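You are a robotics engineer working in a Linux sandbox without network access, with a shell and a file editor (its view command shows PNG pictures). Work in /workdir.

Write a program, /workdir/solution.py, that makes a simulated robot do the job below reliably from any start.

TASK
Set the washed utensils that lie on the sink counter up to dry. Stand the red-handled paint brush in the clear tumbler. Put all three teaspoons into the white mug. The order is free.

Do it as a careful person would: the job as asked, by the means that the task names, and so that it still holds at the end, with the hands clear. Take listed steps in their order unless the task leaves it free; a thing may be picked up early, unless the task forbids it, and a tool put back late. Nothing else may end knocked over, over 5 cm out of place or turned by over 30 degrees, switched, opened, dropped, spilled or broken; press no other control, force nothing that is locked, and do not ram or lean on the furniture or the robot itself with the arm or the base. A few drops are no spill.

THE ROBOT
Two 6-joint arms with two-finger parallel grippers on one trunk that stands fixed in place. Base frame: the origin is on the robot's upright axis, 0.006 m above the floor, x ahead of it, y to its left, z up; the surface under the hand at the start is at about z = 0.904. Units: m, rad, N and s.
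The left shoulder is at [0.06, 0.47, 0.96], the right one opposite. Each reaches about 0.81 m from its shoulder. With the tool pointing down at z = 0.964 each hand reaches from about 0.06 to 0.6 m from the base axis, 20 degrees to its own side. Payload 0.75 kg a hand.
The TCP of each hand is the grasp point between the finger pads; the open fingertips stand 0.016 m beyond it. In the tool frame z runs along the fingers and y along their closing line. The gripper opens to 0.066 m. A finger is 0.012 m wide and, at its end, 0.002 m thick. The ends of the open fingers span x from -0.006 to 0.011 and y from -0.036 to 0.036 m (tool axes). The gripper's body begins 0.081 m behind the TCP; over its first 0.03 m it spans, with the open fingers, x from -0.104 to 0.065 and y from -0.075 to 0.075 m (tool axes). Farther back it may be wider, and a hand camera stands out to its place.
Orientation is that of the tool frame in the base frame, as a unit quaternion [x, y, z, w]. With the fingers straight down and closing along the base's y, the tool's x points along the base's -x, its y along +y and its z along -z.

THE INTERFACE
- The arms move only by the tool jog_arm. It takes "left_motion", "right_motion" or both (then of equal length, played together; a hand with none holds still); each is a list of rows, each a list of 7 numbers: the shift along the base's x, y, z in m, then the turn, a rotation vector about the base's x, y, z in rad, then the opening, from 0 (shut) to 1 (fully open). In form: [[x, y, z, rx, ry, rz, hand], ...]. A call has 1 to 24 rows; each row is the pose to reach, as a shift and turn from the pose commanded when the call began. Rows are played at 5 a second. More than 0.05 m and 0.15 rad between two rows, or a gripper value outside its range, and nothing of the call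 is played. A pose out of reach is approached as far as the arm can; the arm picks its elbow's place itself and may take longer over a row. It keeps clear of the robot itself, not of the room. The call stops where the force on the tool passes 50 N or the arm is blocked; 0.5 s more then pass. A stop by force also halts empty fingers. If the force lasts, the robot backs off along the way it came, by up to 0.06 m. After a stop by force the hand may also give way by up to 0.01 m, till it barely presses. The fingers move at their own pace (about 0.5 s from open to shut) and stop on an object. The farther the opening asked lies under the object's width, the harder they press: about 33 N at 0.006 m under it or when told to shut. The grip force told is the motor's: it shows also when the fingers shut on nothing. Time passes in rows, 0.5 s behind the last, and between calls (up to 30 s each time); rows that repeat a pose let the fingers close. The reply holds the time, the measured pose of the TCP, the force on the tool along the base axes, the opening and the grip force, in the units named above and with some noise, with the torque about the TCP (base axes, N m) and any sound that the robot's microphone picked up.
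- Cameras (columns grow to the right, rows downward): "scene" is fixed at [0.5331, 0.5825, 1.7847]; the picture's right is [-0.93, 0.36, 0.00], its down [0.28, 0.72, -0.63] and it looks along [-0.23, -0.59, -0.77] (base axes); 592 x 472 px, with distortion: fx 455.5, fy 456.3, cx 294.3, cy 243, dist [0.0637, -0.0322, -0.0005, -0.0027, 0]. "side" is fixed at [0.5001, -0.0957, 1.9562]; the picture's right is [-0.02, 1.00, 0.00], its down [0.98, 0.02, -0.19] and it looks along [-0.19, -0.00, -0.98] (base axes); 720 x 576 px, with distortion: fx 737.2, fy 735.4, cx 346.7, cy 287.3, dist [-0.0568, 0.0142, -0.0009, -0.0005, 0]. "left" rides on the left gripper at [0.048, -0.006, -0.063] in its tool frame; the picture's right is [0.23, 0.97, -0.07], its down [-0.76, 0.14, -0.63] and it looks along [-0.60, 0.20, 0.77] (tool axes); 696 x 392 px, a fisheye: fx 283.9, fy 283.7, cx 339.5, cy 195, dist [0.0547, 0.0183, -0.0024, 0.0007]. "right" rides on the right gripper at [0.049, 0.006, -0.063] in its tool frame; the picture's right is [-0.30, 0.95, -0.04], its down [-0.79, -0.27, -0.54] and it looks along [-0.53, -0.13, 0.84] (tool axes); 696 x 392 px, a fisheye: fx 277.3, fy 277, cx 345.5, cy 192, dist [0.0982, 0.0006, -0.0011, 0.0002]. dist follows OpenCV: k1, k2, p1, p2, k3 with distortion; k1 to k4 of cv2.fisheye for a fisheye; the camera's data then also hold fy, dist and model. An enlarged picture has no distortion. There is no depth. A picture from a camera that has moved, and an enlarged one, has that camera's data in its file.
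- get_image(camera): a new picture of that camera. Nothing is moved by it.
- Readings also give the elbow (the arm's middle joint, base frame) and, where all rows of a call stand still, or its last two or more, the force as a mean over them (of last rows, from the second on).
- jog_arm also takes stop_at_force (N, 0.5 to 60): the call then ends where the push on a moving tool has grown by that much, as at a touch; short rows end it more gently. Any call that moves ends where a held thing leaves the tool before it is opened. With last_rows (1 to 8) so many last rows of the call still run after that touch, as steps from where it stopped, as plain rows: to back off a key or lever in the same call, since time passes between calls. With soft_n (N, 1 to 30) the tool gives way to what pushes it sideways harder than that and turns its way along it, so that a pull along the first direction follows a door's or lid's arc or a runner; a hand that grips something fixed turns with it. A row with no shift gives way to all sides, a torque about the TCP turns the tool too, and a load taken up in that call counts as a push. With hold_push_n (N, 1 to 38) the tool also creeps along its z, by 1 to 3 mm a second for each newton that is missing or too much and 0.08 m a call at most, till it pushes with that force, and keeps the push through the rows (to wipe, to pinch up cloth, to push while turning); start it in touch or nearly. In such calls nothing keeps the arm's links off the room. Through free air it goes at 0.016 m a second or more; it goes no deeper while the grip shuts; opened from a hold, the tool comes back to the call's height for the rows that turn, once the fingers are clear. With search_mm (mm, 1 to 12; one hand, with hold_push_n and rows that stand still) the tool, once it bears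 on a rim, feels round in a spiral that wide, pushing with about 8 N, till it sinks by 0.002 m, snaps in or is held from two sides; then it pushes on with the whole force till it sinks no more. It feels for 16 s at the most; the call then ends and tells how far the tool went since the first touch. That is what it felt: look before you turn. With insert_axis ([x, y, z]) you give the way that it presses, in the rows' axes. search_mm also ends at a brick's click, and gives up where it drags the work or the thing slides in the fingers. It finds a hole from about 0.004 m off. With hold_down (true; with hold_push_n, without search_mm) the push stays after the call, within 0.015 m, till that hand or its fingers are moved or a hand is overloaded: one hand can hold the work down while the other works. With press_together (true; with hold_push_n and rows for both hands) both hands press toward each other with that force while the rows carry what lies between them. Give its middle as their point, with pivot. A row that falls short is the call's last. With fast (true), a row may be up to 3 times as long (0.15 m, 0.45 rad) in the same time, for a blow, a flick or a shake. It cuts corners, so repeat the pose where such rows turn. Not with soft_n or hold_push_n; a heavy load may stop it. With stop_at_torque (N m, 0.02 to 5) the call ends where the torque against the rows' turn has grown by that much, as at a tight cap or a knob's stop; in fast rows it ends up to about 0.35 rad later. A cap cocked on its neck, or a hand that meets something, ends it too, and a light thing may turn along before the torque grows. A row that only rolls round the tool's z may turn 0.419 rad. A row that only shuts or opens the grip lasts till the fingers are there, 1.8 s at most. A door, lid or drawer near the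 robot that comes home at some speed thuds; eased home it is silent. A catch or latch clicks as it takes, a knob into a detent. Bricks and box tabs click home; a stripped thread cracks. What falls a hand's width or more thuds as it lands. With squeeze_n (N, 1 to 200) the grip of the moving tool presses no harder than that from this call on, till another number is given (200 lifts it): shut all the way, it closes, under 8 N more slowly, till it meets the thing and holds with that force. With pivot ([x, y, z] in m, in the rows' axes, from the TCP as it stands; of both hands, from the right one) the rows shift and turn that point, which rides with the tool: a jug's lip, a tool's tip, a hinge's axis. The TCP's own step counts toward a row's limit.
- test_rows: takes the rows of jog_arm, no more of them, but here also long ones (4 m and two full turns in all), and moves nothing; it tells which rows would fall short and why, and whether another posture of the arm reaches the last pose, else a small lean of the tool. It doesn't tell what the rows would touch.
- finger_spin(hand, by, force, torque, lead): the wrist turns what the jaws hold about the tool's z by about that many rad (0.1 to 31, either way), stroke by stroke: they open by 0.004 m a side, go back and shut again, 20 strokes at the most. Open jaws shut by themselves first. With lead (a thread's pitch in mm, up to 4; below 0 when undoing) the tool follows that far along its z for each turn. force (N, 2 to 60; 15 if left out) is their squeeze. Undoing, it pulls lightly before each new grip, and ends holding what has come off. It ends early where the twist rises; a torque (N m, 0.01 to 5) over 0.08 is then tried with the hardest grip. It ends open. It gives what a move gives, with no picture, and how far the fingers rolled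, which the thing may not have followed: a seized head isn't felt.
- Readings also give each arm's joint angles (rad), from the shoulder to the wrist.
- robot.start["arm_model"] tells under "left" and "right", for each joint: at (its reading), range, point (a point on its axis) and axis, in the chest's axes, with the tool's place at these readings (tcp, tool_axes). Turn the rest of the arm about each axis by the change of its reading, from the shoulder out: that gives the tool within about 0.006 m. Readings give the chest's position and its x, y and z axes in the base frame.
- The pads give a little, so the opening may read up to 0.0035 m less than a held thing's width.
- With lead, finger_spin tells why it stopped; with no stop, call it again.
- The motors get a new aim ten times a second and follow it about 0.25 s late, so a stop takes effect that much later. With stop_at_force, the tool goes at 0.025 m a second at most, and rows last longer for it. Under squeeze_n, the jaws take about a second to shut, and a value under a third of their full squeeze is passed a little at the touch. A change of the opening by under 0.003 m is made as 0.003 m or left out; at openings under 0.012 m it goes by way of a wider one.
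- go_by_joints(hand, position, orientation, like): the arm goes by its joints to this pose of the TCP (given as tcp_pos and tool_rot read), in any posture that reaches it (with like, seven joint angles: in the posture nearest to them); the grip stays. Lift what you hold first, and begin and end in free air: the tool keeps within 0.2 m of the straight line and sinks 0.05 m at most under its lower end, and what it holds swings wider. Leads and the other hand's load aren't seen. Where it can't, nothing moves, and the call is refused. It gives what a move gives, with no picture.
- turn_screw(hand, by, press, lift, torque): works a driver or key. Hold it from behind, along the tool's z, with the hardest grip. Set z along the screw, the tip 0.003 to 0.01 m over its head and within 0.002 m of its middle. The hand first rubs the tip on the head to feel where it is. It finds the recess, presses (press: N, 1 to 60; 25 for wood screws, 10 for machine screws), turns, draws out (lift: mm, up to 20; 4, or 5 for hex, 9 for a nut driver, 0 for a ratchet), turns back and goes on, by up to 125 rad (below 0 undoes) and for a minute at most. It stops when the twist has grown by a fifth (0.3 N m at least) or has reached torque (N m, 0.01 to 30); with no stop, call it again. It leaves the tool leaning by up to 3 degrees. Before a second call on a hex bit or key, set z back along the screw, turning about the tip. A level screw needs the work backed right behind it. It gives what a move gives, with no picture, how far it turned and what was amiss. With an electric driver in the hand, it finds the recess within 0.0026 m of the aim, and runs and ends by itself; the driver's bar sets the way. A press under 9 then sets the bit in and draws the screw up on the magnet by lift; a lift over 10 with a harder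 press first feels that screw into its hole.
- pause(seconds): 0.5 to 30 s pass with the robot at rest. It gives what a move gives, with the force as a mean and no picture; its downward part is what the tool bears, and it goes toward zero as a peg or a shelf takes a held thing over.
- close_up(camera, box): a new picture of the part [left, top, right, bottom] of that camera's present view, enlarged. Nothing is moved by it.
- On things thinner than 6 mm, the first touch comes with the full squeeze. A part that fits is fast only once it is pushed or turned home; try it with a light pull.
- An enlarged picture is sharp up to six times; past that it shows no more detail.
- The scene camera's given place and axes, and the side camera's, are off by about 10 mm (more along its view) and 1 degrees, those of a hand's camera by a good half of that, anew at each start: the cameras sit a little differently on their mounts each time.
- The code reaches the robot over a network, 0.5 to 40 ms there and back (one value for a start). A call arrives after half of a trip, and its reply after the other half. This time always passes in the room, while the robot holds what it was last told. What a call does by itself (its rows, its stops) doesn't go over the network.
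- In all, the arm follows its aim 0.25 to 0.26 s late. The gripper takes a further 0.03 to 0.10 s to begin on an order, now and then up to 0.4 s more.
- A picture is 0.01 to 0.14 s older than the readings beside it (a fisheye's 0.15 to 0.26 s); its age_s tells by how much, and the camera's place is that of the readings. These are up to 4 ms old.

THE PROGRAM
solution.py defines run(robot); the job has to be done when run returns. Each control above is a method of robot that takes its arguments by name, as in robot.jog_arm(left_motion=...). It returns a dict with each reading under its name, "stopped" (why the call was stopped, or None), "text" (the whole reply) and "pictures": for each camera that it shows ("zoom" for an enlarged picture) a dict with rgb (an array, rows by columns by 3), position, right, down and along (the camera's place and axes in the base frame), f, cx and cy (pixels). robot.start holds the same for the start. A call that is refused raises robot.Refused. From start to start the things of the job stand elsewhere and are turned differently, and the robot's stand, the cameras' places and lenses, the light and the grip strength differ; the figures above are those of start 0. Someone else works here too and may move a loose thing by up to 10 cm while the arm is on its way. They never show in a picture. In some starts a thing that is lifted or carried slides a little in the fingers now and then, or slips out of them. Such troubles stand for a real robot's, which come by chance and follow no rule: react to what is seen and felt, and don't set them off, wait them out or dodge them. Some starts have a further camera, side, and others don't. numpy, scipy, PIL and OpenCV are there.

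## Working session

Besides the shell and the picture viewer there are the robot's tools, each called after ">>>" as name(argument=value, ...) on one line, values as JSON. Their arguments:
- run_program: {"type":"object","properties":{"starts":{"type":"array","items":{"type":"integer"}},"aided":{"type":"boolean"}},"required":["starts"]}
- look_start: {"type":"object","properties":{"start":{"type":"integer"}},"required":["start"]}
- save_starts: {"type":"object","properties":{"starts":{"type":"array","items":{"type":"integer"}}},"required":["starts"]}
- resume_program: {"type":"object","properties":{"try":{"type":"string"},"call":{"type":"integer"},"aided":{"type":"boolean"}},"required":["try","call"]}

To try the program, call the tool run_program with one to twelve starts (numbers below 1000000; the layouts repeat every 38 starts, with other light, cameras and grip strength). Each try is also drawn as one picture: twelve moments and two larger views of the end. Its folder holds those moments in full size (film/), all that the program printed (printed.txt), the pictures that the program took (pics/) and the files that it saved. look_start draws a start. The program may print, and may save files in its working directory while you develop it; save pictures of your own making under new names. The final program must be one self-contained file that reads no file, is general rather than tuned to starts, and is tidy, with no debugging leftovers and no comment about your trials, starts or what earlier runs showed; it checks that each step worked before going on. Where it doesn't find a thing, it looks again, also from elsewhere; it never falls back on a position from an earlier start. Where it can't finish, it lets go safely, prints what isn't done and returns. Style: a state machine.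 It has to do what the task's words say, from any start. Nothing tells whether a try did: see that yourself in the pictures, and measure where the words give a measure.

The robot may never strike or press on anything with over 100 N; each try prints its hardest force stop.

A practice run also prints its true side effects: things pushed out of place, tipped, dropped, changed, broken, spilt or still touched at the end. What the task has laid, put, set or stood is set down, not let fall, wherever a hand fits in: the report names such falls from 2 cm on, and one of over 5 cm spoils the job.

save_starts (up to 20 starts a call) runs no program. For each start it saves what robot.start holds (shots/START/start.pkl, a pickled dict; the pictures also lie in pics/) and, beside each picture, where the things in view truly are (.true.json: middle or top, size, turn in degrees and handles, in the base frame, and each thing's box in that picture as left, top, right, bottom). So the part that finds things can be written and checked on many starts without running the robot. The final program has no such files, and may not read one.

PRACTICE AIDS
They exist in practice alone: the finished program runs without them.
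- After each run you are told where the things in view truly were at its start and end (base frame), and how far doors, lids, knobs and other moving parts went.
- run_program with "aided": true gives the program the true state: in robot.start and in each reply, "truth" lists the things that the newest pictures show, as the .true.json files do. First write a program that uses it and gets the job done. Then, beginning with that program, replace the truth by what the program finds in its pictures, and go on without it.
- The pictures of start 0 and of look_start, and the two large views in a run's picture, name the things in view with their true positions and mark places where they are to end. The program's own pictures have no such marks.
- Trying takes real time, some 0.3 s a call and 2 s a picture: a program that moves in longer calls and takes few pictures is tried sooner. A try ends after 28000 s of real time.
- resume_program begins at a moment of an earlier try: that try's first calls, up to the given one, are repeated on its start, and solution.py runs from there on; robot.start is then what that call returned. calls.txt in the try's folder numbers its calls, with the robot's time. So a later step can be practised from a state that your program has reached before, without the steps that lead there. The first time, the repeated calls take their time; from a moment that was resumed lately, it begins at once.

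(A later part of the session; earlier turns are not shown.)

```bash
cd /workdir; cat src/build.sh; wc -l src/*.py; cat src/p1.py
```

```text
#!/bin/bash
# usage: build.sh [dev|noside|final]
cd /workdir/src
cat p[1-9].py > ../solution.py
if [ "$1" != final ]; then cat devtail.py >> ../solution.py; [ "$1" = noside ] && echo "NO_SIDE = True" >> ../solution.py || echo "NO_SIDE = False" >> ../solution.py; fi
python3 -c "import ast;ast.parse(open('/workdir/solution.py').read())" && wc -l ../solution.py
   57 src/devtail.py
  197 src/p1.py
  174 src/p2.py
  329 src/p3.py
  256 src/p4.py
  253 src/p5.py
  154 src/p6.py
  359 src/p7.py
 1779 total
"""Puts the three teaspoons into the mug and stands the paint brush in the tumbler.

The hand camera surveys the counter. The stone's speckle ties its pictures together, which calibrates
the arm and shows where the counter is bare; the things themselves are found by their outlines.
Places are given in the counter frame: the base frame, raised so that the counter top is z = 0.
"""
from copy import copy
from dataclasses import dataclass, replace
from enum import Enum, auto
from functools import lru_cache
from itertools import combinations, product

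import cv2
import numpy as np
from scipy import ndimage, optimize
from scipy.spatial import cKDTree
from scipy.spatial.transform import Rotation

MM = 0.001
UP = np.array([0.0, 0.0, 1.0])
ROUGH_COUNTER_HEIGHT = 0.904
FULL_OPENING = 0.066
FINGERTIP = 0.016
HOVER = 0.06            # distance of the last look before a grasp
RELEASE_GAP = 0.014     # how much wider than the utensil the fingers open to let go


# ---------------------------------------------------------------- geometry

def frame(position, axes=np.eye(3)):
    """Poses (4 x 4) from positions and rotation matrices."""
    position, axes = np.asarray(position, float), np.asarray(axes, float)
    pose = np.zeros(np.broadcast_shapes(position.shape[:-1], axes.shape[:-2]) + (4, 4))
    pose[..., :3, :3], pose[..., :3, 3], pose[..., 3, 3] = axes, position, 1.0
    return pose


def turn(axis, angle):
    """Rotation matrices about the axis "x", "y" or "z"."""
    angle = np.asarray(angle, float)
    k = "xyz".index(axis)
    i, j = (k + 1) % 3, (k + 2) % 3
    axes = np.zeros(angle.shape + (3, 3))
    axes[..., k, k] = 1.0
    axes[..., i, i] = axes[..., j, j] = np.cos(angle)
    axes[..., j, i], axes[..., i, j] = np.sin(angle), -np.sin(angle)
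    return axes


def nudge(six):
    """Poses from a shift and a rotation vector."""
    six = np.asarray(six, float)
    return frame(six[..., :3], Rotation.from_rotvec(six[..., 3:]).as_matrix())


def place(pose, points):
    """A list of points, carried by each of the poses."""
    return points @ np.swapaxes(pose[..., :3, :3], -1, -2) + pose[..., None, :3, 3]


def vector(x, y, z):
    return np.stack(np.broadcast_arrays(x, y, z), -1).astype(float)


def length(v):
    return np.linalg.norm(v, axis=-1)


def unit(v):
    return v / length(v)[..., None]


def compass(angle):
    return vector(np.cos(angle), np.sin(angle), 0.0)


def bearing(v):
    return np.arctan2(v[..., 1], v[..., 0])


def blur(image, sigma):
    return cv2.GaussianBlur(image, (0, 0), sigma)


def disc(radius):
    return cv2.getStructuringElement(cv2.MORPH_ELLIPSE, (2 * radius + 1, 2 * radius + 1))


class Grid:
    """A square raster over the counter: columns run along x, rows along y."""

    def __init__(self, centre, half, cell):
        self.centre, self.half, self.cell = np.asarray(centre, float)[:2], half, cell
        self.size = int(round(2 * half / cell))
        self.origin = self.centre - half

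    def coarser(self, factor):
        return Grid(self.centre, self.half, self.cell * factor)

    def cells(self, points):
        return (points[..., :2] - self.origin) / self.cell

    def points(self, cells=None):
        if cells is None:
            cells = np.stack(np.meshgrid(np.arange(self.size), np.arange(self.size)), -1)
        xy = self.origin + np.asarray(cells) * self.cell
        return vector(xy[..., 0], xy[..., 1], 0.0)


# ---------------------------------------------------------------- the robot's build

class Arm:
    """Kinematics. Joints: heading, upper arm's lean, elbow, forearm roll, wrist pitch, tool roll."""

    def __init__(self, start, side):
        model = start["arm_model"][side]
        points, limits = np.array(model["point"]), np.array(model["range"])
        self.side = side
        self.counter_height = ROUGH_COUNTER_HEIGHT
        self.root = np.array(start["chest position"]) + points[1]
        self.upper, self.fore = length(points[3] - points[1]), length(points[5] - points[3])
        self.hand = length(np.array(model["tcp"]) - points[5])
        self.low = np.array([-2.0, -1.0, 0.33, limits[4, 0] + 0.5, 0.3, limits[6, 0] + 0.2])
        self.high = np.array([2.0, 1.35, 2.5, limits[4, 1] - 0.5, limits[5, 1] - 0.14, limits[6, 1] - 0.2])

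    @property
    def shoulder(self):
        return self.root - self.counter_height * UP

    def from_base(self, pose):
        return frame(-self.counter_height * UP) @ pose

    def links(self, q):
        """Elbow, wrist and tool pose."""
        heading = turn("z", q[..., 0])
        elbow = self.shoulder + self.upper * (heading @ turn("y", q[..., 1]))[..., 2]
        forearm = heading @ turn("y", q[..., 1] + q[..., 2])
        wrist = elbow + self.fore * forearm[..., 2]
        axes = forearm @ turn("z", q[..., 3]) @ turn("y", q[..., 4]) @ turn("z", q[..., 5])
        return elbow, wrist, frame(wrist + self.hand * axes[..., 2], axes)

    def tool(self, q):
        return self.links(q)[2]

    def joints(self, tool):
        wrist = tool[..., :3, 3] - self.hand * tool[..., :3, 2] - self.shoulder
        span = length(wrist)
        heading = np.arctan2(wrist[..., 1], wrist[..., 0])
        bend = np.arccos(np.clip((span**2 - self.upper**2 - self.fore**2) / (2 * self.upper * self.fore), -1, 1))
        lean = np.arccos(wrist[..., 2] / span)
        lean = lean - np.arctan2(self.fore * np.sin(bend), self.upper + self.fore * np.cos(bend))
        rest = np.swapaxes(turn("z", heading) @ turn("y", lean + bend), -1, -2) @ tool[..., :3, :3]
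        twist = np.arctan2(rest[..., 1, 2], rest[..., 0, 2])
        pitch = np.arccos(np.clip(rest[..., 2, 2], -1, 1))
        roll = np.arctan2(rest[..., 2, 1], -rest[..., 2, 0])
        return np.stack([heading, lean, bend, twist, pitch, roll], -1)

    def slack(self, q):
        """Angle left to the nearest limit; negative for a pose out of reach or with the wrist over the shoulder."""
        outreach = self.upper * np.sin(q[..., 1]) + self.fore * np.sin(q[..., 1] + q[..., 2])
        return np.minimum(np.minimum(q - self.low, self.high - q).min(-1), (outreach - 0.13) / self.upper)


@lru_cache(maxsize=64)
def finger_points(opening):
    """Points on the edges of the two tapering fingers, in the tool frame."""
    back = np.linspace(0.0, 0.06, 13)
    edges = [vector(x, opening / 2 + y, FINGERTIP - back)
             for x in (-0.002 - 0.123 * back, 0.008 + 0.266 * back) for y in (0.0, 0.003 + 0.32 * back)]
    return np.array([np.vstack(edges) * [1, sign, 1] for sign in (1, -1)])


def box_points(x, y, z):
    """Points on the faces of a box whose spans are given in mm."""
    ticks = [np.linspace(low, high, int((high - low) / 22) + 2) for low, high in (x, y, z)]
    points = np.array(list(product(*ticks)))
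    return MM * points[((points == points.min(0)) | (points == points.max(0))).any(1)]


GRIPPER_BODY = [
    box_points((-32, 32), (-75, 75), (-100, -72)),
    box_points((-115, -60), (-23, 23), (-145, -94)),
    box_points((40, 70), (-20, 20), (-88, -56)),
    box_points((-35, 35), (-35, 35), (-240, -115)),
]


def hand_parts(opening):
    """The hand as convex bodies, the two fingers first."""
    half = opening / 2 / MM
    root = box_points((-15, 30), (half - 10, half + 40), (-81, -44))
    return [*finger_points(opening), root, root * [1, -1, 1], *GRIPPER_BODY]


@lru_cache(maxsize=64)
def hand_points(opening):
    return np.vstack(hand_parts(opening))
```

```bash
cd /workdir; cat src/p5.py
```

```text
# ---------------------------------------------------------------- planning

def subdivide(corners, step):
    """A path through the corner postures on which no joint moves by more than the step."""
    run = np.r_[0, np.cumsum(np.abs(np.diff(corners, axis=0)).max(1) + 1e-9)]
    marks = np.linspace(0, run[-1], int(run[-1] / step) + 2)
    return np.stack([np.interp(marks, run, column) for column in np.transpose(corners)], -1)


def straight(arm, start, tool):
    """A path from a posture to a tool pose that takes the TCP along a straight line."""
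    tools = arm.tool(np.linspace(start, arm.joints(tool), 16))
    tools[:, :3, 3] = np.linspace(tools[0, :3, 3], tool[:3, 3], len(tools))
    return arm.joints(tools)


def shifted(arm, q, shift):
    """The posture with the hand shifted, as far as the joints allow."""
    return np.clip(arm.joints(frame(shift) @ arm.tool(q)), arm.low, arm.high)


def plain_ways(arm, start, goal):
    """Corner postures of routes that go up, across and down."""
    inward, rises = -compass((start[0] + goal[0]) / 2), (0, 0.04, 0.08, 0.13, 0.2)
    for first, second, pull in product(rises, rises, (0, 0.07, 0.15)):
        a, b = shifted(arm, start, first * UP), shifted(arm, goal, second * UP)
        near_a, near_b = shifted(arm, a, pull * inward), shifted(arm, b, pull * inward)
        yield [start, a, *straight(arm, near_a, arm.tool(near_b)), b, goal]
        yield [start, a, near_a, near_b, b, goal]


def winding_ways(arm, start, goal):
    """Corner postures of routes that wander off from both ends before they join."""
    for steps in np.random.default_rng(0).uniform([-1, -1, -0.2], 1, (600, 2, 2, 3)):
        out, back = ([shifted(arm, q, shift) for shift in np.cumsum(pair * [[0.05], [0.13]], 0)]
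                     for q, pair in zip((start, goal), steps))
        yield [start, *out, *back[::-1], goal]


def wanted_gaps(end_gaps, run):
    """The gaps have to widen with the distance from a route's end."""
    return np.minimum(np.minimum(end_gaps + 0.6 * run, np.maximum(end_gaps, -0.005) + 0.15 * run), 0.03)


def find_route(space, start, goal, opening, held):
    """A path with room to spare. What is held stays low and over the counter if it can. None if there is none."""
    arm = space.arm
    load = held.points if held else finger_points(opening)[:, 0]
    floor = min(place(arm.tool(np.array([start, goal])), load)[..., 2].min() - 0.003, 0.04)
    ends = space.gaps(np.array([start, goal]), opening, held)
    best, least_lack = None, 0.018
    for ways in (plain_ways, winding_ways):
        options = []
        for corners in ways(arm, start, goal):
            path = subdivide(corners, 0.04)
            tools = arm.tool(path)
            lowest = place(tools, load)[..., 2].min(1)
            if arm.slack(path).min() > min(arm.slack(start), arm.slack(goal), 0) - 0.02 and lowest.min() > floor:
                run = np.r_[0, np.cumsum(length(np.diff(tools[:, :3, 3], axis=0)) + 0.002)]
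                risk = lowest.mean() + 3 * space.room.off_counter(tools[:, :3, 3]).max() if held else 0.0
                options.append((run[-1] + 2 * risk, run[:, None], path))
        for _, run, path in sorted(options, key=lambda option: option[0]):
            wanted = np.minimum(wanted_gaps(ends[0], run), wanted_gaps(ends[1], run[-1] - run))
            if (wanted[::5] - space.gaps(path[::5], opening, held)).max() < least_lack:
                lack = (wanted - space.gaps(path, opening, held)).max()
                if lack < 0.004:
                    return path
                if lack < least_lack:
                    best, least_lack = path, lack - 0.002
        if least_lack < 0.008:
            break
    return best


def choose_looks(space, view, taken, count, random, opening, held):
    """Postures from which the hand camera sees the least seen targets, with the wrist turned in many ways."""
    arm, targets, n = space.arm, space.room.targets(), 1500
    spots = random.choice(targets, n) + random.uniform([-0.08, -0.08, 0.17], [0.08, 0.08, 0.25], (n, 3))
    outward = bearing(spots - arm.shoulder) + random.uniform(-1.2, 1.2, n)
    axes = turn("z", outward) @ turn("y", np.pi - random.uniform(0, 0.7, n)) @ turn("z", random.uniform(-3, 3, n))
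    q = arm.joints(frame(spots, axes))
    q = q[(arm.slack(q) > 0.05) & (length((spots - arm.shoulder)[:, :2]) > 0.22)][:400]
    q = np.vstack([taken, q[space.clearance(q, opening, held) > 0.045]])
    cameras = arm.tool(q) @ np.linalg.inv(arm.tool(taken[-1])) @ view.pose
    steep = np.clip((unit(cameras[:, None, :3, 3] - targets)[..., 2] - 0.35) / 0.4, 0, 1)
    sight = steep * sample(view.clear, view.project(place(view.pose @ np.linalg.inv(cameras), targets)))
    chosen = list(range(len(taken)))
    for _ in range(min(count, len(q) - len(taken))):
        gain = sight @ (0.5 + sight[chosen].sum(0)) ** -2.0
        apart = length(cameras[:, None, :2, 3] - cameras[chosen, :2, 3]).min(1)
        turned = length((q[:, None, 3:] - q[chosen, 3:]) * [1, 1, 0.5]).min(1)
        chosen.append(np.argmax(gain * np.minimum(apart, 0.08) * (0.3 + np.minimum(turned, 0.6))))
    looks = q[chosen[len(taken):]]
    looks = looks[np.argsort(looks[:, 5])]
    return looks if taken[-1][5] < 0 else looks[::-1]


@dataclass(eq=False)
class Grasp:
    tool: np.ndarray    # in the utensil's frame
    width: float
    cost: float
    pulls: bool = False     # the fingertips only drag the utensil over the counter

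    @property
    def opening(self):
        return 0.0 if self.pulls else min(self.width + 0.02, FULL_OPENING)


def backed_off(tool, distance):
    return tool @ frame([0, 0, -distance])


def withdrawn(tool):
    """Where the hand goes after letting go at a vessel."""
    return frame(0.02 * UP) @ backed_off(tool, 0.06)


def grasp_options(utensil, for_vessel):
    """Grasps across the utensil with the fingertips down on the counter.

    For the vessel the hand should lean toward the end that goes in, with that end in the camera's sight.
    """
    options, lower_end = [], utensil.goal.lower_end
    for grip, pitch, roll, flip in product(utensil.shape.grips, np.radians(range(-40, 41, 10)),
                                           np.radians(range(-42, 43, 7)), (0, np.pi)):
        at, top, width = utensil.size * np.array([grip.at, grip.top, utensil.shape.section(grip.at)[0]])
        axes = turn("x", roll) @ turn("y", -pitch * lower_end) @ turn("z", flip) @ turn("y", np.pi)
        unseen = axes[0, 0] * lower_end < 0
        if for_vessel and (unseen or pitch < -0.2 or abs(roll) > 0.4):
            continue
        tool = frame([at, 0, max(top - width / 4, top / 2)], axes) @ frame([-0.003, 0, 0])
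        tool = backed_off(tool, place(tool, np.vstack(finger_points(width)))[:, 2].min() / axes[2, 2])
        bite = FINGERTIP - place(np.linalg.inv(tool), vector(at, [-width / 2, width / 2], top))[:, 2].max()
        if bite > 0.0005:
            fitness = grip.cost + ((pitch - 0.3) / 0.4) ** 2 if for_vessel else (pitch / 0.6) ** 2 + 0.5 * unseen
            options.append(Grasp(tool, width, fitness + (roll / 0.25) ** 2 + 0.008 / bite))
    return options


def pulled(tool):
    """Where a pull from this pose ends."""
    return frame(-0.06 * unit(tool[:3, 2] * [1, 1, 0])) @ tool


def pull_options(space, utensil):
    """Ways to drag a far utensil nearer with shut fingers: from behind it, or else by pressing on it."""
    away = (utensil.pose[:3, 3] - space.arm.shoulder) @ utensil.pose[:3, :3]
    options, far_side = [], np.sign(away[1])
    for grip, lean, twist, behind in product(utensil.shape.grips if length(away) > 0.62 else [],
                                             np.radians([30, 38, 45]), YAWS[::15], (True, False)):
        at, top, width = utensil.size * np.array([grip.at, grip.top, utensil.shape.section(grip.at)[0]])
        aside, height = (width / 2 + top, 0.002) if behind else (-width / 4, top - 0.004)
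        tool = frame([at, far_side * aside, height], turn("z", bearing(away)) @ turn("y", np.pi - lean) @ turn("z", twist))
        tool = tool @ frame(-min(np.vstack(finger_points(0.0)), key=tool[2, :3].dot))
        end = pulled(utensil.pose @ tool)
        if min(space.distance(utensil.outlines(end @ np.linalg.inv(tool))).min(),
               space.clearance(space.arm.joints(end[None]), 0.0).min()) > 0:
            options.append(Grasp(tool, 0.0, (6.0 if behind else 7.0) + lean + grip.cost / 5, True))
    return options


def crowding(gap):
    """The cost of having little room."""
    return (np.maximum(0.014 - gap, 0) / 0.005) ** 2


def workable(space, utensil, grasps):
    """The grasps that the arm can reach without touching anything else."""
    kept = []
    for grasp in grasps:
        q = space.arm.joints(np.array([backed_off(utensil.pose @ grasp.tool, d) for d in (0, HOVER / 2, HOVER)]))
        if space.arm.slack(q).min() > 0:
            gap = space.clearance(q, grasp.opening).min()
            if gap > 0.002:
                kept.append(replace(grasp, cost=grasp.cost + crowding(gap)))
    return kept


def stances(utensil, vessel, rise):
    """Ways into the vessel: the utensil's poses from over the rim down to the bottom, and their costs."""
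    options = product(YAWS[::2], np.radians([0, 20, -20, 40, -40, 65, -65, 90, -90]), (0, 0.2, 0.4), utensil.goal.stances)
    way, spin, swing, lean, offset, cost = np.transpose([(*angles, *stance) for *angles, stance in options])[..., None]
    above = np.linspace(1, 0, 5)
    heights = np.linspace(vessel.height + 0.02, utensil.goal.floor + rise, len(above))
    tips = vessel.centre + heights[:, None] * UP - (offset * (1 - 0.5 * above))[..., None] * compass(way)
    return leaning(utensil, tips, way, lean - swing * above, spin), (cost + (spin / 0.7) ** 2 + swing)[:, 0]


def plan_insertion(space, utensil, grasps, vessel, rise):
    """The best pair of a grasp and a way into the vessel, as (cost, grasp, tool poses); None if there is none."""
    arm, (poses, stance_costs), pairs = space.arm, stances(utensil, vessel, rise), []
    for grasp in grasps:
        ways = np.flatnonzero(arm.slack(arm.joints(poses[:, -1] @ grasp.tool)) > 0)
        q = arm.joints(poses[ways] @ grasp.tool)
        slack = arm.slack(q).min(1)
        costs = grasp.cost + stance_costs[ways] + 0.2 * q[:, -1, 3] ** 2 + 5 * np.maximum(0.15 - slack, 0)
        smooth = np.abs(np.diff(q, axis=1)).max((1, 2)) < 0.3
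        pairs += [(costs[i], grasp, q[i]) for i in np.flatnonzero((slack > 0) & smooth)]
    best, least, outline = None, np.inf, utensil.outlines(np.eye(4))[::4]
    for cost, grasp, q in sorted(pairs, key=lambda pair: pair[0])[:4000]:
        if cost >= least:
            break
        cost += min(crowding(space.room.distance(place(arm.tool(q) @ np.linalg.inv(grasp.tool), outline)).min()), 10.0)
        after = np.clip(arm.joints(withdrawn(arm.tool(q[-1:]))), arm.low, arm.high)
        for postures in (q[-1:], np.vstack([q, after])):
            gap = space.clearance(postures, grasp.width + RELEASE_GAP, entered=vessel).min()
            if gap < 0.002 or cost + crowding(gap) >= least:
                break
        else:
            least = cost + crowding(gap)
            best = least, grasp, arm.tool(q)
    return best


def resting(tool, held, width):
    """The tool's pose, lowered or raised till the utensil or the fingers just touch the counter."""
    underside = place(held.pose, held.shape.supports * held.size)
    return frame(-place(tool, np.vstack([underside, *finger_points(width)]))[:, 2].min() * UP) @ tool


def laying_tool(held, width):
    """The tool's pose over the spot where it lays the utensil down, as level as the hand's lean allows."""
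    tool = np.linalg.inv(held.pose)
    axis = np.cross(tool[:3, 2], -UP)
    excess = np.arccos(np.clip(-tool[2, 2], -1, 1)) - 0.6
    if excess > 0:
        tool = nudge([0, 0, 0, *excess * unit(axis)]) @ tool
    return resting(tool, held, width)


def set_down_options(space, held, width, regrasp, here):
    """Spots for the held utensil well inside the counter, with the tool's poses. The best allow the regrasp."""
    room, arm, tool = space.room, space.arm, laying_tool(held, width)
    spots = room.fine.points()[::10, ::10][cv2.erode(room.bare.astype(np.uint8), disc(4))[::10, ::10] > 0]
    poses = frame(spots[:, None], turn("z", YAWS[::3])).reshape(-1, 4, 4)
    outlines = held.outlines(poses)[:, ::4]
    gaps, outside = space.distance(outlines).min(1), room.off_counter(outlines).max(1)
    q = arm.joints(poses[:, None] @ [frame(0.008 * UP) @ tool, backed_off(tool, HOVER)])
    costs = (10 * np.abs(length(poses[:, :3, 3] - arm.shoulder) - 0.48) + 100 * outside
             + 0.5 * length(q[:, 0] - here) + 50 * np.maximum(0.035 - gaps, 0))
    if regrasp:
        again = arm.joints(poses[:, None] @ [frame(0.01 * UP) @ regrasp.tool, backed_off(regrasp.tool, HOVER)])
        costs += 50 * (arm.slack(again).min(1) < 0.1)
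    possible = np.flatnonzero((arm.slack(q).min(1) > 0.03) & (gaps > 0.012) & (outside < 0.035))
    best = possible[np.argsort(costs[possible])][:1200]
    gaps = space.clearance(q[best], width + RELEASE_GAP).min(1)
    costs = costs[best] + crowding(gaps - 0.008)
    if regrasp:
        costs += np.minimum(crowding(space.clearance(again[best], regrasp.opening).min(1) - 0.012), 50)
    return [(poses[best[i]], poses[best[i]] @ tool) for i in np.argsort(costs) if gaps[i] > 0.008]
```

```bash
cd /workdir; cat src/p6.py src/p7.py src/devtail.py
```

```text
# ---------------------------------------------------------------- moving and looking

FAST, CARRYING, SLOW, CREEP = 0.2, 0.12, 0.06, 0.025    # speeds of the TCP


class Halted(Exception):
    """A move was stopped before its end."""


class Hand:
    """Drives one arm along joint paths, making up for its sag and friction."""

    FRICTION = np.array([0.002, 0.016, 0.003, 0.004, 0.004, 0.004])
    MOST_LEAD = 0.07    # how far a joint's command can lie ahead of its reading
    ROWS_PER_CALL = 24
    ROW_TIME = 0.2
    FIRST_SQUEEZE, HOLDING_SQUEEZE = 7, 20

    def __init__(self, robot, readings, arm, calibration):
        self.robot, self.readings, self.arm, self.calibration = robot, readings, arm, calibration
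        self.command = self.q - calibration.offsets
        self.last_sense, self.last_path = np.zeros(6), self.q[None]
        self.asked_opening, self.squeeze = FULL_OPENING, self.HOLDING_SQUEEZE

    @property
    def q(self):
        return self.arm.joints(self.arm.from_base(tool_pose(self.readings, self.arm.side))) + self.calibration.offsets

    @property
    def tool(self):
        return self.arm.tool(self.q)

    @property
    def opening(self):
        return self.readings[self.arm.side + "_opening"]

    def play(self, commands, openings):
        for first in range(0, len(commands), self.ROWS_PER_CALL):
            part = slice(first, first + self.ROWS_PER_CALL)
            origin, tools, lead = self.arm.tool(self.command), self.arm.tool(commands[part]), self.command - self.q
            turns = Rotation.from_matrix(tools[:, :3, :3] @ origin[:3, :3].T).as_rotvec()
            rows = np.c_[tools[:, :3, 3] - origin[:3, 3], turns, np.clip(openings[part] / FULL_OPENING, 0, 1)]
            self.readings = self.robot.jog_arm(squeeze_n=self.squeeze, **{self.arm.side + "_motion": rows.tolist()})
            trouble = self.readings["stopped"] or "out of reach" in self.readings["text"] and "out of reach"
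            reading, self.asked_opening = self.q - self.calibration.offsets, openings[part][-1]
            command = self.q + lead if trouble else commands[part][-1]
            self.command = np.clip(command, reading - self.MOST_LEAD, reading + self.MOST_LEAD)
            if trouble:
                raise Halted(trouble)

    def follow(self, path, speed):
        self.last_path = path = subdivide([self.q, *path], 0.005)
        senses = [self.last_sense]
        for change in np.diff(path, axis=0):
            senses.append(np.clip(senses[-1] + change / 0.004, -1, 1))
        commands = self.command + path - path[0] + self.FRICTION * (senses - self.last_sense)
        self.last_sense = senses[-1]
        tools = self.arm.tool(commands)
        turns = Rotation.from_matrix(tools[:, :3, :3])
        rows = np.r_[0, np.cumsum(np.max([length(np.diff(tools[:, :3, 3], axis=0)) / (speed * self.ROW_TIME),
                                          (turns[1:] * turns[:-1].inv()).magnitude() / 0.135,
                                          np.abs(np.diff(commands, axis=0)).max(1) / 0.15], 0))]
        eased = np.cumsum([0.5] + [1.0] * int(rows[-1]) + [0.5, 0.0])
        commands = np.stack([np.interp(eased / eased[-1] * rows[-1], rows, column) for column in commands.T], -1)
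        self.play(commands, np.full(len(commands), self.asked_opening))

    def retrace(self):
        """Goes back a little along the path on which it was stopped."""
        here = np.argmin(length(self.last_path - self.q))
        self.follow(self.last_path[here::-1][:30], SLOW)

    def glide(self, tool, speed, tolerance=np.inf):
        """Goes straight toward a tool pose as far as the arm reaches, and corrects what is beyond the tolerance."""
        for _ in range(2):
            path = straight(self.arm, self.q, tool)
            within_reach = np.cumprod(self.arm.slack(path) > min(self.arm.slack(self.q), -0.06) - 0.02).astype(bool)
            self.follow(path[within_reach], speed)
            if length(self.tool[:3, 3] - tool[:3, 3]) < tolerance:
                break

    def tip_height(self, tool):
        return place(tool, np.vstack(finger_points(self.opening)))[:, 2].min()

    def touch_down(self, tool):
        """Brings the hand gently to a pose on the counter."""
        self.glide(backed_off(tool, 0.028), SLOW)
        self.glide(backed_off(tool, 0.012), SLOW, 0.005)
        self.glide(tool, CREEP)

    def rest_fingertips(self):
        for _ in range(3):
            height = self.tip_height(self.tool)
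            if height > 0.008:
                raise Halted("something lies under the fingers")
            if height > 0.0007:
                self.glide(frame(-(height + 0.0005) * UP) @ self.tool, CREEP)

    def set_fingers(self, opening, steps=1):
        openings = np.linspace(self.opening, opening, steps + 1)[1:]
        self.play(np.tile(self.command, (steps + 1, 1)), np.r_[openings, opening])

    def pinch(self, width):
        """Shuts the fingers with their tips on the counter: gently at first, then firmly."""
        self.rest_fingertips()
        self.set_fingers(width + 0.007, 2)
        self.rest_fingertips()
        for squeeze in (self.FIRST_SQUEEZE, self.HOLDING_SQUEEZE):
            self.squeeze = squeeze
            self.set_fingers(0.0)


def hand_picture(robot, side):
    """An enlarged picture of the part of the hand camera's view that lies ahead of the fingers."""
    data = robot.start["pictures"][side]
    box = [data["cx"] - 0.8 * data["f"], 0, data["cx"] + 0.8 * data["f"], data["cy"] + 0.2 * data["f"]]
    return robot.close_up(camera=side, box=[int(v) for v in box])["pictures"]["zoom"]


class Eyes:
    """Takes calibrated views, with the robot's own parts left out."""

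    def __init__(self, robot, hand):
        self.robot, self.hand, self.calibration = robot, hand, hand.calibration

    def from_hand(self):
        view = View(self.hand.arm.side, hand_picture(self.robot, self.hand.arm.side))
        self.calibration.enter(view)
        for finger in zip(finger_points(self.hand.opening - 0.003), finger_points(self.hand.opening + 0.004)):
            view.hide(place(self.hand.tool, np.vstack(finger)))
        return view

    def from_room(self, centre, radius):
        """A view of the centre's surroundings from each fixed camera that has them in sight."""
        views = []
        elbow, wrist, tool = self.hand.arm.links(self.hand.q)
        around = centre + np.vstack([radius * CIRCLE, 0.12 * UP, -0.12 * UP])
        for camera in self.calibration.cameras[1:]:
            whole = View(camera, self.robot.start["pictures"][camera])
            pixels = np.clip(whole.project(around), 0, whole.rgb.shape[1::-1])
            if np.ptp(pixels, axis=0).min() > 30:
                box = [int(v) for v in (*pixels.min(0), *pixels.max(0))]
                view = View(camera, self.robot.close_up(camera=camera, box=box)["pictures"]["zoom"])
                self.calibration.enter(view)
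                for part in hand_parts(self.hand.opening):
                    view.hide(place(tool, part))
                for link in ((self.hand.arm.shoulder, elbow), (elbow, wrist)):
                    view.hide(np.vstack([joint + box_points(*[(-35, 35)] * 3) for joint in link]))
                views.append(view)
        return views

    def from_all(self, centre, radius=0.15):
        return [self.from_hand()] + self.from_room(centre, radius)


# ---------------------------------------------------------------- the job

class State(Enum):
    LOCATE = auto()     # find the work and choose the arm
    SURVEY = auto()     # look the counter over from several places
    CHOOSE = auto()     # take stock, and plan for the next utensil
    APPROACH = auto()   # go over it and see that it is still there
    GRASP = auto()      # take it, lift it and see that it came along
    PULL = auto()       # drag it nearer, if it lies too far off for a good grasp
    CARRY = auto()      # bring it over its vessel
    AIM = auto()        # see how it sits in the fingers, and that the vessel is still there
    INSERT = auto()     # lower it to the bottom
    RELEASE = auto()    # let go and draw back
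    SET_DOWN = auto()   # lay it on the counter, for a better grasp or to give up
    LET_GO = auto()     # put it down where the hand is, if there is no way to a better place
    RECOVER = auto()    # get clear after a stopped move or after pictures that make no sense
    FINISH = auto()


class Job:
    MOST_STEPS = 130
    MOST_TRIES_AT_A_SPOT = 4
    MOST_IDLE_SURVEYS = 3
    MOST_AIMS = 7
    MOST_ALARMS = 2

    def __init__(self, robot):
        self.robot, self.random = robot, np.random.default_rng(0)
        self.fixed_cameras = [name for name in ("scene", "side") if name in robot.start["pictures"]]
        self.arm = self.idle_arm = self.calibration = self.hand = self.eyes = self.home = None
        self.spots = self.centre = self.scene = None
        self.target = self.held = self.grasp = self.regrasp = None
        self.way_in, self.way_out = [], []
        self.released, self.standing = dict.fromkeys(GOALS, 0), dict.fromkeys(GOALS, 0)
        self.unseen = {}    # where a utensil may lean that was let go in a vessel and hasn't been seen since
        self.missed_at, self.idle_surveys, self.aims, self.alarms, self.set_downs = [], 0, 0, 0, 0

    def run(self):
        state = State.LOCATE
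        for _ in range(self.MOST_STEPS):
            state = self.step(state)
            if state is State.FINISH:
                break
        for state in [State.RECOVER, State.SET_DOWN] * 2 + [State.LET_GO]:
            if self.held:
                self.step(state)
        self.step(State.FINISH)
        print("Not done: " + "; ".join(self.left_to_do()) if self.left_to_do() else "Done.")

    def step(self, state):
        try:
            return getattr(self, "do_" + state.name.lower())()
        except (Halted, self.robot.Refused, ValueError, cv2.error) as trouble:
            print(f"Step {state.name} was cut short: {trouble}")
            return State.RECOVER if self.hand else State.LOCATE

    # ---- what is known

    def left_to_do(self):
        return [f"{goal.count - count} x {goal.utensil} not in the {goal.vessel}"
                for goal, count in self.standing.items() if count < goal.count]

    def take_stock(self):
        """Spoons in the mug hide each other, so those count too that were let go in it and lie nowhere else."""
        for goal in GOALS:
            seen, lying = (sum(u.goal is goal for u in group) for group in (self.scene.standing, self.scene.lying))
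            self.released[goal] = min(max(self.released[goal], seen), goal.count - lying)
            self.standing[goal] = self.released[goal] if seen else 0
            if seen >= self.released[goal]:
                self.unseen.pop(goal, None)

    def space(self, without=None):
        scene = self.scene
        points = [utensil.body for utensil in scene.lying + scene.standing if utensil is not without]
        return Space(self.arm, scene.room, scene.vessels, [*points, scene.mug_handle, *self.unseen.values()])

    def insertion(self, utensil, grasps):
        """Spoons that are already in the mug take up room at its bottom."""
        rise = 0.003 + 0.008 * self.released[utensil.goal]
        return plan_insertion(self.space(utensil), utensil, grasps, self.scene.vessel(utensil.goal.vessel), rise)

    def misses(self, utensil):
        """How often the hand has set out for this spot without getting the utensil."""
        return sum(length(utensil.pose[:3, 3] - spot) < 0.012 for spot in self.missed_at)

    def plans_for(self, utensil):
        """Plans as (cost, utensil, grasp, regrasp): straight into the vessel, or by way of a better place.

        After a failure, chance brings other grasps to the fore.
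        """
        space, misses, options = self.space(utensil), self.misses(utensil), grasp_options(utensil, True)
        ideal = self.insertion(utensil, options) if misses < self.MOST_TRIES_AT_A_SPOT else None
        if not ideal:
            return
        chance = 2 * (misses + max(self.set_downs - 1, 0))
        for_vessel, for_moving = (
            [replace(grasp, cost=grasp.cost + 4 * misses + self.random.uniform(0, chance))
             for grasp in workable(space, utensil, grasps)]
            for grasps in (options, grasp_options(utensil, False) + pull_options(space, utensil)))
        direct = self.insertion(utensil, for_vessel)
        if direct:
            yield direct[0], utensil, direct[1], None
        if for_moving:
            move = min(for_moving, key=lambda grasp: grasp.cost)
            yield ideal[0] + move.cost + 1.5 + 4 * self.set_downs, utensil, move, ideal[1]

    def present_grasps(self):
        """The grasp as it is, and as it was meant, if that gives the utensil nearly the same direction."""
        actual, tip = np.linalg.inv(self.held.pose), self.held.tip[None]
        meant = frame((place(actual, tip) - place(self.grasp.tool, tip))[0]) @ self.grasp.tool
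        grasps = [Grasp(actual, self.grasp.width, 0.0), Grasp(meant, self.grasp.width, 2.0)]
        return grasps if length(actual[0, :3] - meant[0, :3]) < 0.1 else grasps[:1]

    def check_held(self, views):
        """Updates the held utensil's place in the fingers, or finds it gone."""
        hand = self.hand
        seen, score = fit_held(views, hand.tool, self.held, hand.opening < 0.75 * self.grasp.width)
        log('held', dump(self, views, 'held', held=(seen.goal.utensil, seen.pose, seen.size, self.held.pose), rims=[v.rim for v in self.scene.vessels]), f'{score:.2f} open {hand.opening*1e3:.1f} tip', ((seen.tip - self.held.tip) * 1e3).round(), f'roll {np.degrees(np.arcsin(seen.pose[1, 2])):.0f}')
        if hand.opening < 0.0008:
            over_vessel = self.over_vessel()
            if self.held.shape is BRUSH or not self.moves_along(seen):
                self.released[self.held.goal] += over_vessel
                self.held = None
                hand.set_fingers(self.grasp.width + RELEASE_GAP)
                return False
        if score > 0.45:
            self.held = seen
        return True

    def moves_along(self, spoon):
        """Shut fingers may yet hold a thin handle by its faces: then it keeps its place in the picture."""
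        self.hand.glide(self.hand.tool @ frame([0, 0.008, -0.012]), SLOW)
        score = outline_score([self.eyes.from_hand()], place(self.hand.tool, spoon.points)[None])[0]
        log('again', score)
        return score > 0.42

    def alarm(self):
        """Something seems to have been moved. True unless the surveys keep finding all in its place."""
        self.alarms += 1
        return self.alarms <= self.MOST_ALARMS

    def vessel_shift(self, views, vessel, reach=0.004):
        """None if the vessel has gone from its place."""
        shift = rim_shift(views, vessel, reach)
        return np.zeros(3) if shift is None and not self.alarm() else shift

    def held_tip(self):
        return place(self.hand.tool, self.held.tip[None])[0]

    def over_vessel(self):
        vessel = self.scene.vessel(self.held.goal.vessel)
        return int(length((self.held_tip() - vessel.centre)[:2]) < vessel.radius)

    def travel(self, space, goal):
        path = find_route(space, self.hand.q, goal, self.hand.opening, self.held)
        if path is None: log('NOROUTE', dump(self, [], 'noroute', pack=(space, goal, self.held)))
        if path is not None:
            self.hand.follow(path, CARRYING if self.held else FAST)
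        return path is not None

    # ---- the states

    def do_locate(self):
        start, sides = self.robot.start, ["left", "right"]
        if self.spots is None:
            self.spots = red_spots([View(name, start["pictures"][name]) for name in self.fixed_cameras]
                                   + [View(side, hand_picture(self.robot, side)) for side in sides])
            self.spots += [vector(0.45, start[side + "_tcp_pos"][1] / 2, 0) for side in sides]
        if not self.spots or self.scene and not self.travel(self.space(), self.home):
            return State.FINISH
        self.centre, self.scene = self.spots.pop(0), None
        self.arm, idle = (Arm(start, side) for side in sorted(sides, key=lambda s: length(self.centre - start[s + "_tcp_pos"])))
        elbow, wrist, tool = idle.links(idle.joints(idle.from_base(tool_pose(start, idle.side))))
        self.idle_arm = np.vstack([np.linspace(elbow, wrist, 15), place(tool, hand_points(FULL_OPENING))])
        self.calibration = Calibration(start, self.arm, self.fixed_cameras)
        self.hand = Hand(self.robot, self.hand.readings if self.hand else start, self.arm, self.calibration)
        self.eyes, self.home = Eyes(self.robot, self.hand), self.hand.q
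        return State.SURVEY

    def do_survey(self):
        earlier = self.scene
        if not self.held and self.hand.asked_opening < FULL_OPENING:
            self.hand.set_fingers(FULL_OPENING)
        views = self.eyes.from_room(self.centre, 0.33 if earlier else 0.42) + [self.eyes.from_hand()]
        taken, space = [self.hand.q], earlier and self.space()
        for count in (7,) if earlier else (0, 5, 5):
            looks = choose_looks(space, views[-1], taken, count, self.random, self.hand.opening, self.held) if count else []
            for q in looks:
                if self.travel(space, q):
                    views.append(self.eyes.from_hand())
                    taken.append(self.hand.q)
            if count and not earlier:
                self.centre = space.room.targets().mean(0)
            grid = Grid(self.centre, 0.5, 1.25 * MM)
            self.calibration.improve(views, grid, not earlier)
            space = Space(self.arm, Room(views, grid, self.arm.shoulder, self.idle_arm, earlier and earlier.room), [])
        known = earlier.vessels if earlier and (self.held or all(earlier.vessel(goal.vessel) for goal in GOALS)) else []
        self.scene = Scene(views, space.room, known, SPOONS_IN_MUG.count - self.released[SPOONS_IN_MUG] - bool(self.held))
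        self.take_stock()
        log('survey', dump(self, views, lines=[u.points for u in self.scene.lying + self.scene.standing], rims=[v.rim for v in self.scene.vessels]), [(u.goal.utensil, u.pose[:2, 3]) for u in self.scene.lying], [u.goal.utensil for u in self.scene.standing], [(v.name, v.rim[:2]) for v in self.scene.vessels])
        if not earlier and not self.scene.lying and not self.scene.vessels:
            return State.LOCATE
        return State.CARRY if self.held else State.CHOOSE

    def do_choose(self):
        for goal in GOALS:
            plans = [plan for utensil in self.scene.lying if utensil.goal is goal and self.scene.vessel(goal.vessel)
                     for plan in self.plans_for(utensil)]
            if plans:
                log('plans', [(round(float(p[0]), 1), desc(p[2]), p[3] and desc(p[3])) for p in sorted(plans, key=lambda plan: plan[0])[:3]])
                _, self.target, self.grasp, self.regrasp = min(plans, key=lambda plan: plan[0])
                self.missed_at.append(self.target.pose[:3, 3])
                return State.APPROACH
        if self.scene.lying: log('NOPLAN', dump(self, [], 'noplan', pack=light(self.scene)))
        self.idle_surveys += 1
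        return State.SURVEY if self.left_to_do() and self.idle_surveys <= self.MOST_IDLE_SURVEYS else State.FINISH

    def do_approach(self):
        hover = backed_off(self.target.pose @ self.grasp.tool, HOVER)
        self.hand.set_fingers(self.grasp.opening)
        if not self.travel(self.space(), self.arm.joints(hover)):
            return State.SURVEY
        views = self.eyes.from_all(self.target.pose[:3, 3], 0.25)
        seen, score = fit_lying(views[:1], self.target, 0.006)
        log('hover', dump(self, views, 'hover', lying=(seen.goal.utensil, seen.pose, seen.size), rims=[v.rim for v in self.scene.vessels]), f'{score:.2f}', ((seen.pose - self.target.pose)[:2, 3] * 1e3).round(1))
        least = 0.55 if self.misses(self.target) < 2 else 0.42
        if score < least or any(self.vessel_shift(views, vessel) is None for vessel in self.scene.vessels):
            return State.SURVEY
        self.target.pose = seen.pose
        return State.PULL if self.grasp.pulls else State.GRASP

    def do_pull(self):
        hand, tool = self.hand, self.target.pose @ self.grasp.tool
        hand.touch_down(tool)
        hand.glide(pulled(hand.tool), CREEP)
        hand.glide(frame(0.04 * UP) @ hand.tool, SLOW)
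        return State.SURVEY

    def do_grasp(self):
        hand, tool = self.hand, self.target.pose @ self.grasp.tool
        hand.touch_down(frame(-hand.tip_height(tool) * UP) @ tool)
        hand.pinch(self.grasp.width)
        log('shut', round(hand.opening * 1e3, 1), hand.readings[self.arm.side + '_gripper_force'], f'tip {hand.tip_height(hand.tool)*1e3:.1f} off', ((np.linalg.inv(tool) @ hand.tool)[:3, 3] * 1e3).round(1))
        self.scene.lying.remove(self.target)
        self.held, self.aims = replace(self.target, pose=np.linalg.inv(self.grasp.tool)), 0
        hand.glide(backed_off(tool, 0.035), SLOW)
        if not self.check_held(self.eyes.from_all(hand.tool[:3, 3])):
            return State.RECOVER
        self.missed_at.pop()
        return State.SET_DOWN if self.regrasp else State.CARRY

    def do_carry(self):
        self.aims += 1
        plan = self.insertion(self.held, self.present_grasps())
        log('carry', plan and (round(float(plan[0]), 1), (plan[2][-1] @ self.held.pose)[:3, 0]))
        if not plan or self.aims > self.MOST_AIMS or not self.travel(self.space(), self.arm.joints(plan[2][0])):
            return State.SET_DOWN
        self.way_in = plan[2]
        return State.AIM

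    def do_aim(self):
        vessel, tip = self.scene.vessel(self.held.goal.vessel), self.held.tip
        views = self.eyes.from_all(vessel.rim[:3] + 0.05 * UP)
        if not self.check_held(views):
            return State.RECOVER
        shift = self.vessel_shift(views, vessel)
        if shift is None:
            return State.SURVEY
        if length(self.held.tip - tip) > 0.004 + 0.002 * self.aims:
            return State.CARRY
        self.way_in = frame(shift) @ self.way_in
        return State.INSERT

    def do_insert(self):
        hand, vessel = self.hand, self.scene.vessel(self.held.goal.vessel)
        self.way_out = list(self.way_in)
        for tool, speed in zip(self.way_in[[1, 3, 4]], (SLOW, SLOW, CREEP)):
            hand.glide(tool, speed)
        views = self.eyes.from_all(vessel.rim[:3])
        log('bottom', dump(self, views, 'bottom', rim=vessel.rim, held=(self.held.goal.utensil, self.held.pose, self.held.size)), hand.opening, ((hand.tool - self.way_in[-1])[:3, 3] * 1e3).round())
        shift = self.vessel_shift(views, vessel, 0.014)
        if shift is None or length(shift) > 0.022 or hand.tool[2, 3] > self.way_in[-1, 2, 3] + 0.02:
            return State.RECOVER
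        return State.RELEASE

    def do_release(self):
        goal = self.held.goal
        self.released[goal] += 1
        self.unseen[goal] = may_lean(self.held, self.hand.tool @ self.held.pose, self.scene.vessel(goal.vessel))
        self.held, self.way_out, self.alarms, self.set_downs = None, [withdrawn(self.hand.tool)], 0, 0
        self.hand.set_fingers(self.grasp.width + RELEASE_GAP, 4)
        self.hand.glide(self.way_out[0], SLOW)
        self.way_out = []
        return State.SURVEY

    def do_set_down(self):
        hand, space = self.hand, self.space()
        options = set_down_options(space, self.held, self.grasp.width, self.regrasp, hand.q)[:40:8]
        for spot, tool in options + [(self.target.pose, self.target.pose @ self.grasp.tool)]:
            if self.travel(space, self.arm.joints(backed_off(tool, 0.035))):
                break
        else:
            return State.SURVEY
        tip, views = self.held.tip, self.eyes.from_all(hand.tool[:3, 3])
        if not self.check_held(views):
            return State.RECOVER
        if length(self.held.tip - tip) > 0.012:
            return State.SET_DOWN
        for view, part in product(views, (self.held.shape.handle, self.held.shape.head)):
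            view.hide(place(hand.tool @ self.held.pose, part * self.held.size))
        if not self.scene.still_bare(views, self.held.outlines(spot)) and self.alarm():
            return State.SURVEY
        hand.touch_down(resting(tool, self.held, self.grasp.width))
        laid, self.held = replace(self.held, pose=spot), None
        self.set_downs += 1
        hand.set_fingers(self.grasp.width + RELEASE_GAP, 3)
        hand.glide(backed_off(hand.tool, HOVER), SLOW)
        seen, score = fit_lying([self.eyes.from_hand()], laid, 0.008)
        log('laid', f'{score:.2f}', ((seen.pose - laid.pose)[:2, 3] * 1e3).round(1))
        if score < 0.55:
            return State.SURVEY
        self.scene.lying.append(seen)
        return State.CHOOSE

    def do_let_go(self):
        hand = self.hand
        path = straight(self.arm, hand.q, resting(hand.tool, self.held, self.grasp.width))
        free = np.cumprod(self.space().clearance(path, hand.opening, self.held) > 0).sum()
        hand.glide(self.arm.tool(path[max(free - 1, 0)]), CREEP)
        self.held = None
        hand.set_fingers(self.grasp.width + RELEASE_GAP, 4)
        hand.glide(backed_off(hand.tool, HOVER), SLOW)
        return State.FINISH

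    def do_recover(self):
        hand = self.hand
        if self.way_out:
            for tool in self.way_out[::-1]:
                if tool[2, 3] > hand.tool[2, 3]:
                    hand.glide(tool, SLOW)
            self.way_out = []
        elif hand.tip_height(hand.tool) < 0.05:
            hand.glide(backed_off(hand.tool, 0.04), SLOW)
        else:
            hand.retrace()
        if self.held:
            self.check_held(self.eyes.from_all(hand.tool[:3, 3]))
        return State.SURVEY

    def do_finish(self):
        if self.scene:
            self.travel(self.space(), self.home)
        return State.FINISH


def run(robot):
    Job(robot).run()


# ======== development only ========
import pickle, time, signal, traceback
np.set_printoptions(precision=3, suppress=True, linewidth=200)
_T0 = time.time(); _LOG = []; _N = [0]
def log(*a):
    with open('log.txt', 'a') as f: print(f'{time.time()-_T0:5.0f}', *a, file=f)
def pack(v):
    return dict(camera=v.camera, lens=v.lens, told=v.told, pose=v.pose, clear=cv2.imencode('.png', v.clear.astype(np.uint8))[1], rgb=cv2.imencode('.png', v.rgb)[1])
def dump(job, views, name='survey', **more):
    _N[0] += 1
    if 'pack' in more: more['pack'] = plain(more['pack'])
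    start = {k: v for k, v in job.robot.start.items() if k != 'pictures'}
    pickle.dump(dict(views=[pack(v) for v in views], start=start, side=job.arm.side, z0=job.arm.counter_height, centre=job.centre, values=job.calibration.values,
                     q=job.hand.q, opening=job.hand.opening, truth=job.robot.truth, **more), open(f'{_N[0]:03d}_{name}.pkl', 'wb'))
    return _N[0]
class Watch:
    def __init__(self, robot):
        self.r, self.start, self.Refused, self.n = robot, robot.start, robot.Refused, 0
        self.truth = self.start.get('truth')
        if NO_SIDE: self.start['pictures'].pop('side', None)
    def __getattr__(self, name):
        def call(**kw):
            self.n += 1
            if self.n > 1100 or time.time() - _T0 > 6000: raise SystemExit('watchdog')
            r = getattr(self.r, name)(**kw); self.truth = r.get('truth')
            if r.get('stopped') or 'sound' in r['text'] or 'reach' in r['text']: log('CALL', self.n, name, r.get('stopped'), [l for l in r['text'].split('\n') if 'sound' in l or 'reach' in l])
            return r
        return call
_follow = Hand.follow
def _f(self, path, speed):
    _follow(self, path, speed); g = self.arm.tool(np.array(path[-1]))
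    log('  move', self.robot.n, 't', self.readings.get('clock'), 'to', g[:3, 3], 'err', ((self.tool[:3, 3] - g[:3, 3]) * 1e3).round(1), 'dq', ((self.q - path[-1]) * 1e3).round().astype(int), 'lead', np.abs(self.command - self.q + self.calibration.offsets).max().round(3), 'F', self.readings[self.arm.side + '_force'])
Hand.follow = _f
def desc(g):
    z = g.tool[:3, 2]
    return 'PULL' * g.pulls + f"{(g.tool @ [0.003, 0, 0.011, 1])[0]*1e3:.0f}/{np.degrees(np.arcsin(z[0])):.0f}/{np.degrees(np.arctan2(z[1],-z[2])):.0f}"
def plain(x):
    if isinstance(x, Shape): return 'SHAPE:' + next(k for k, v in globals().items() if v is x)
    if isinstance(x, (list, tuple)): return type(x)(plain(v) for v in x)
    if isinstance(x, (Space, Arm, Room, Grid, Vessel, Utensil, Scene, Grasp)):
        return {'CLASS': type(x).__name__, **{k: plain(v) for k, v in vars(x).items() if k not in ('views', 'edges', 'agreement')}}
    return x
light = lambda x: x
_step = Job.step; _SEQ = []
def _s(self, state):
    log('STATE', state.name, self.robot.n); _SEQ.append(state.name[:3].lower())
    return _step(self, state)
Job.step = _s
_run = run
def run(robot):
    try: signal.alarm(6600)
    except Exception as e: print('no alarm', e)
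    _run(Watch(robot))
    print(' '.join(_SEQ).replace('cho app gra car aim ins rel sur', 'IN').replace('cho app gra set', 'MOVE'))
    print('real time', round(time.time() - _T0), 'cpu', round(time.process_time()))
```

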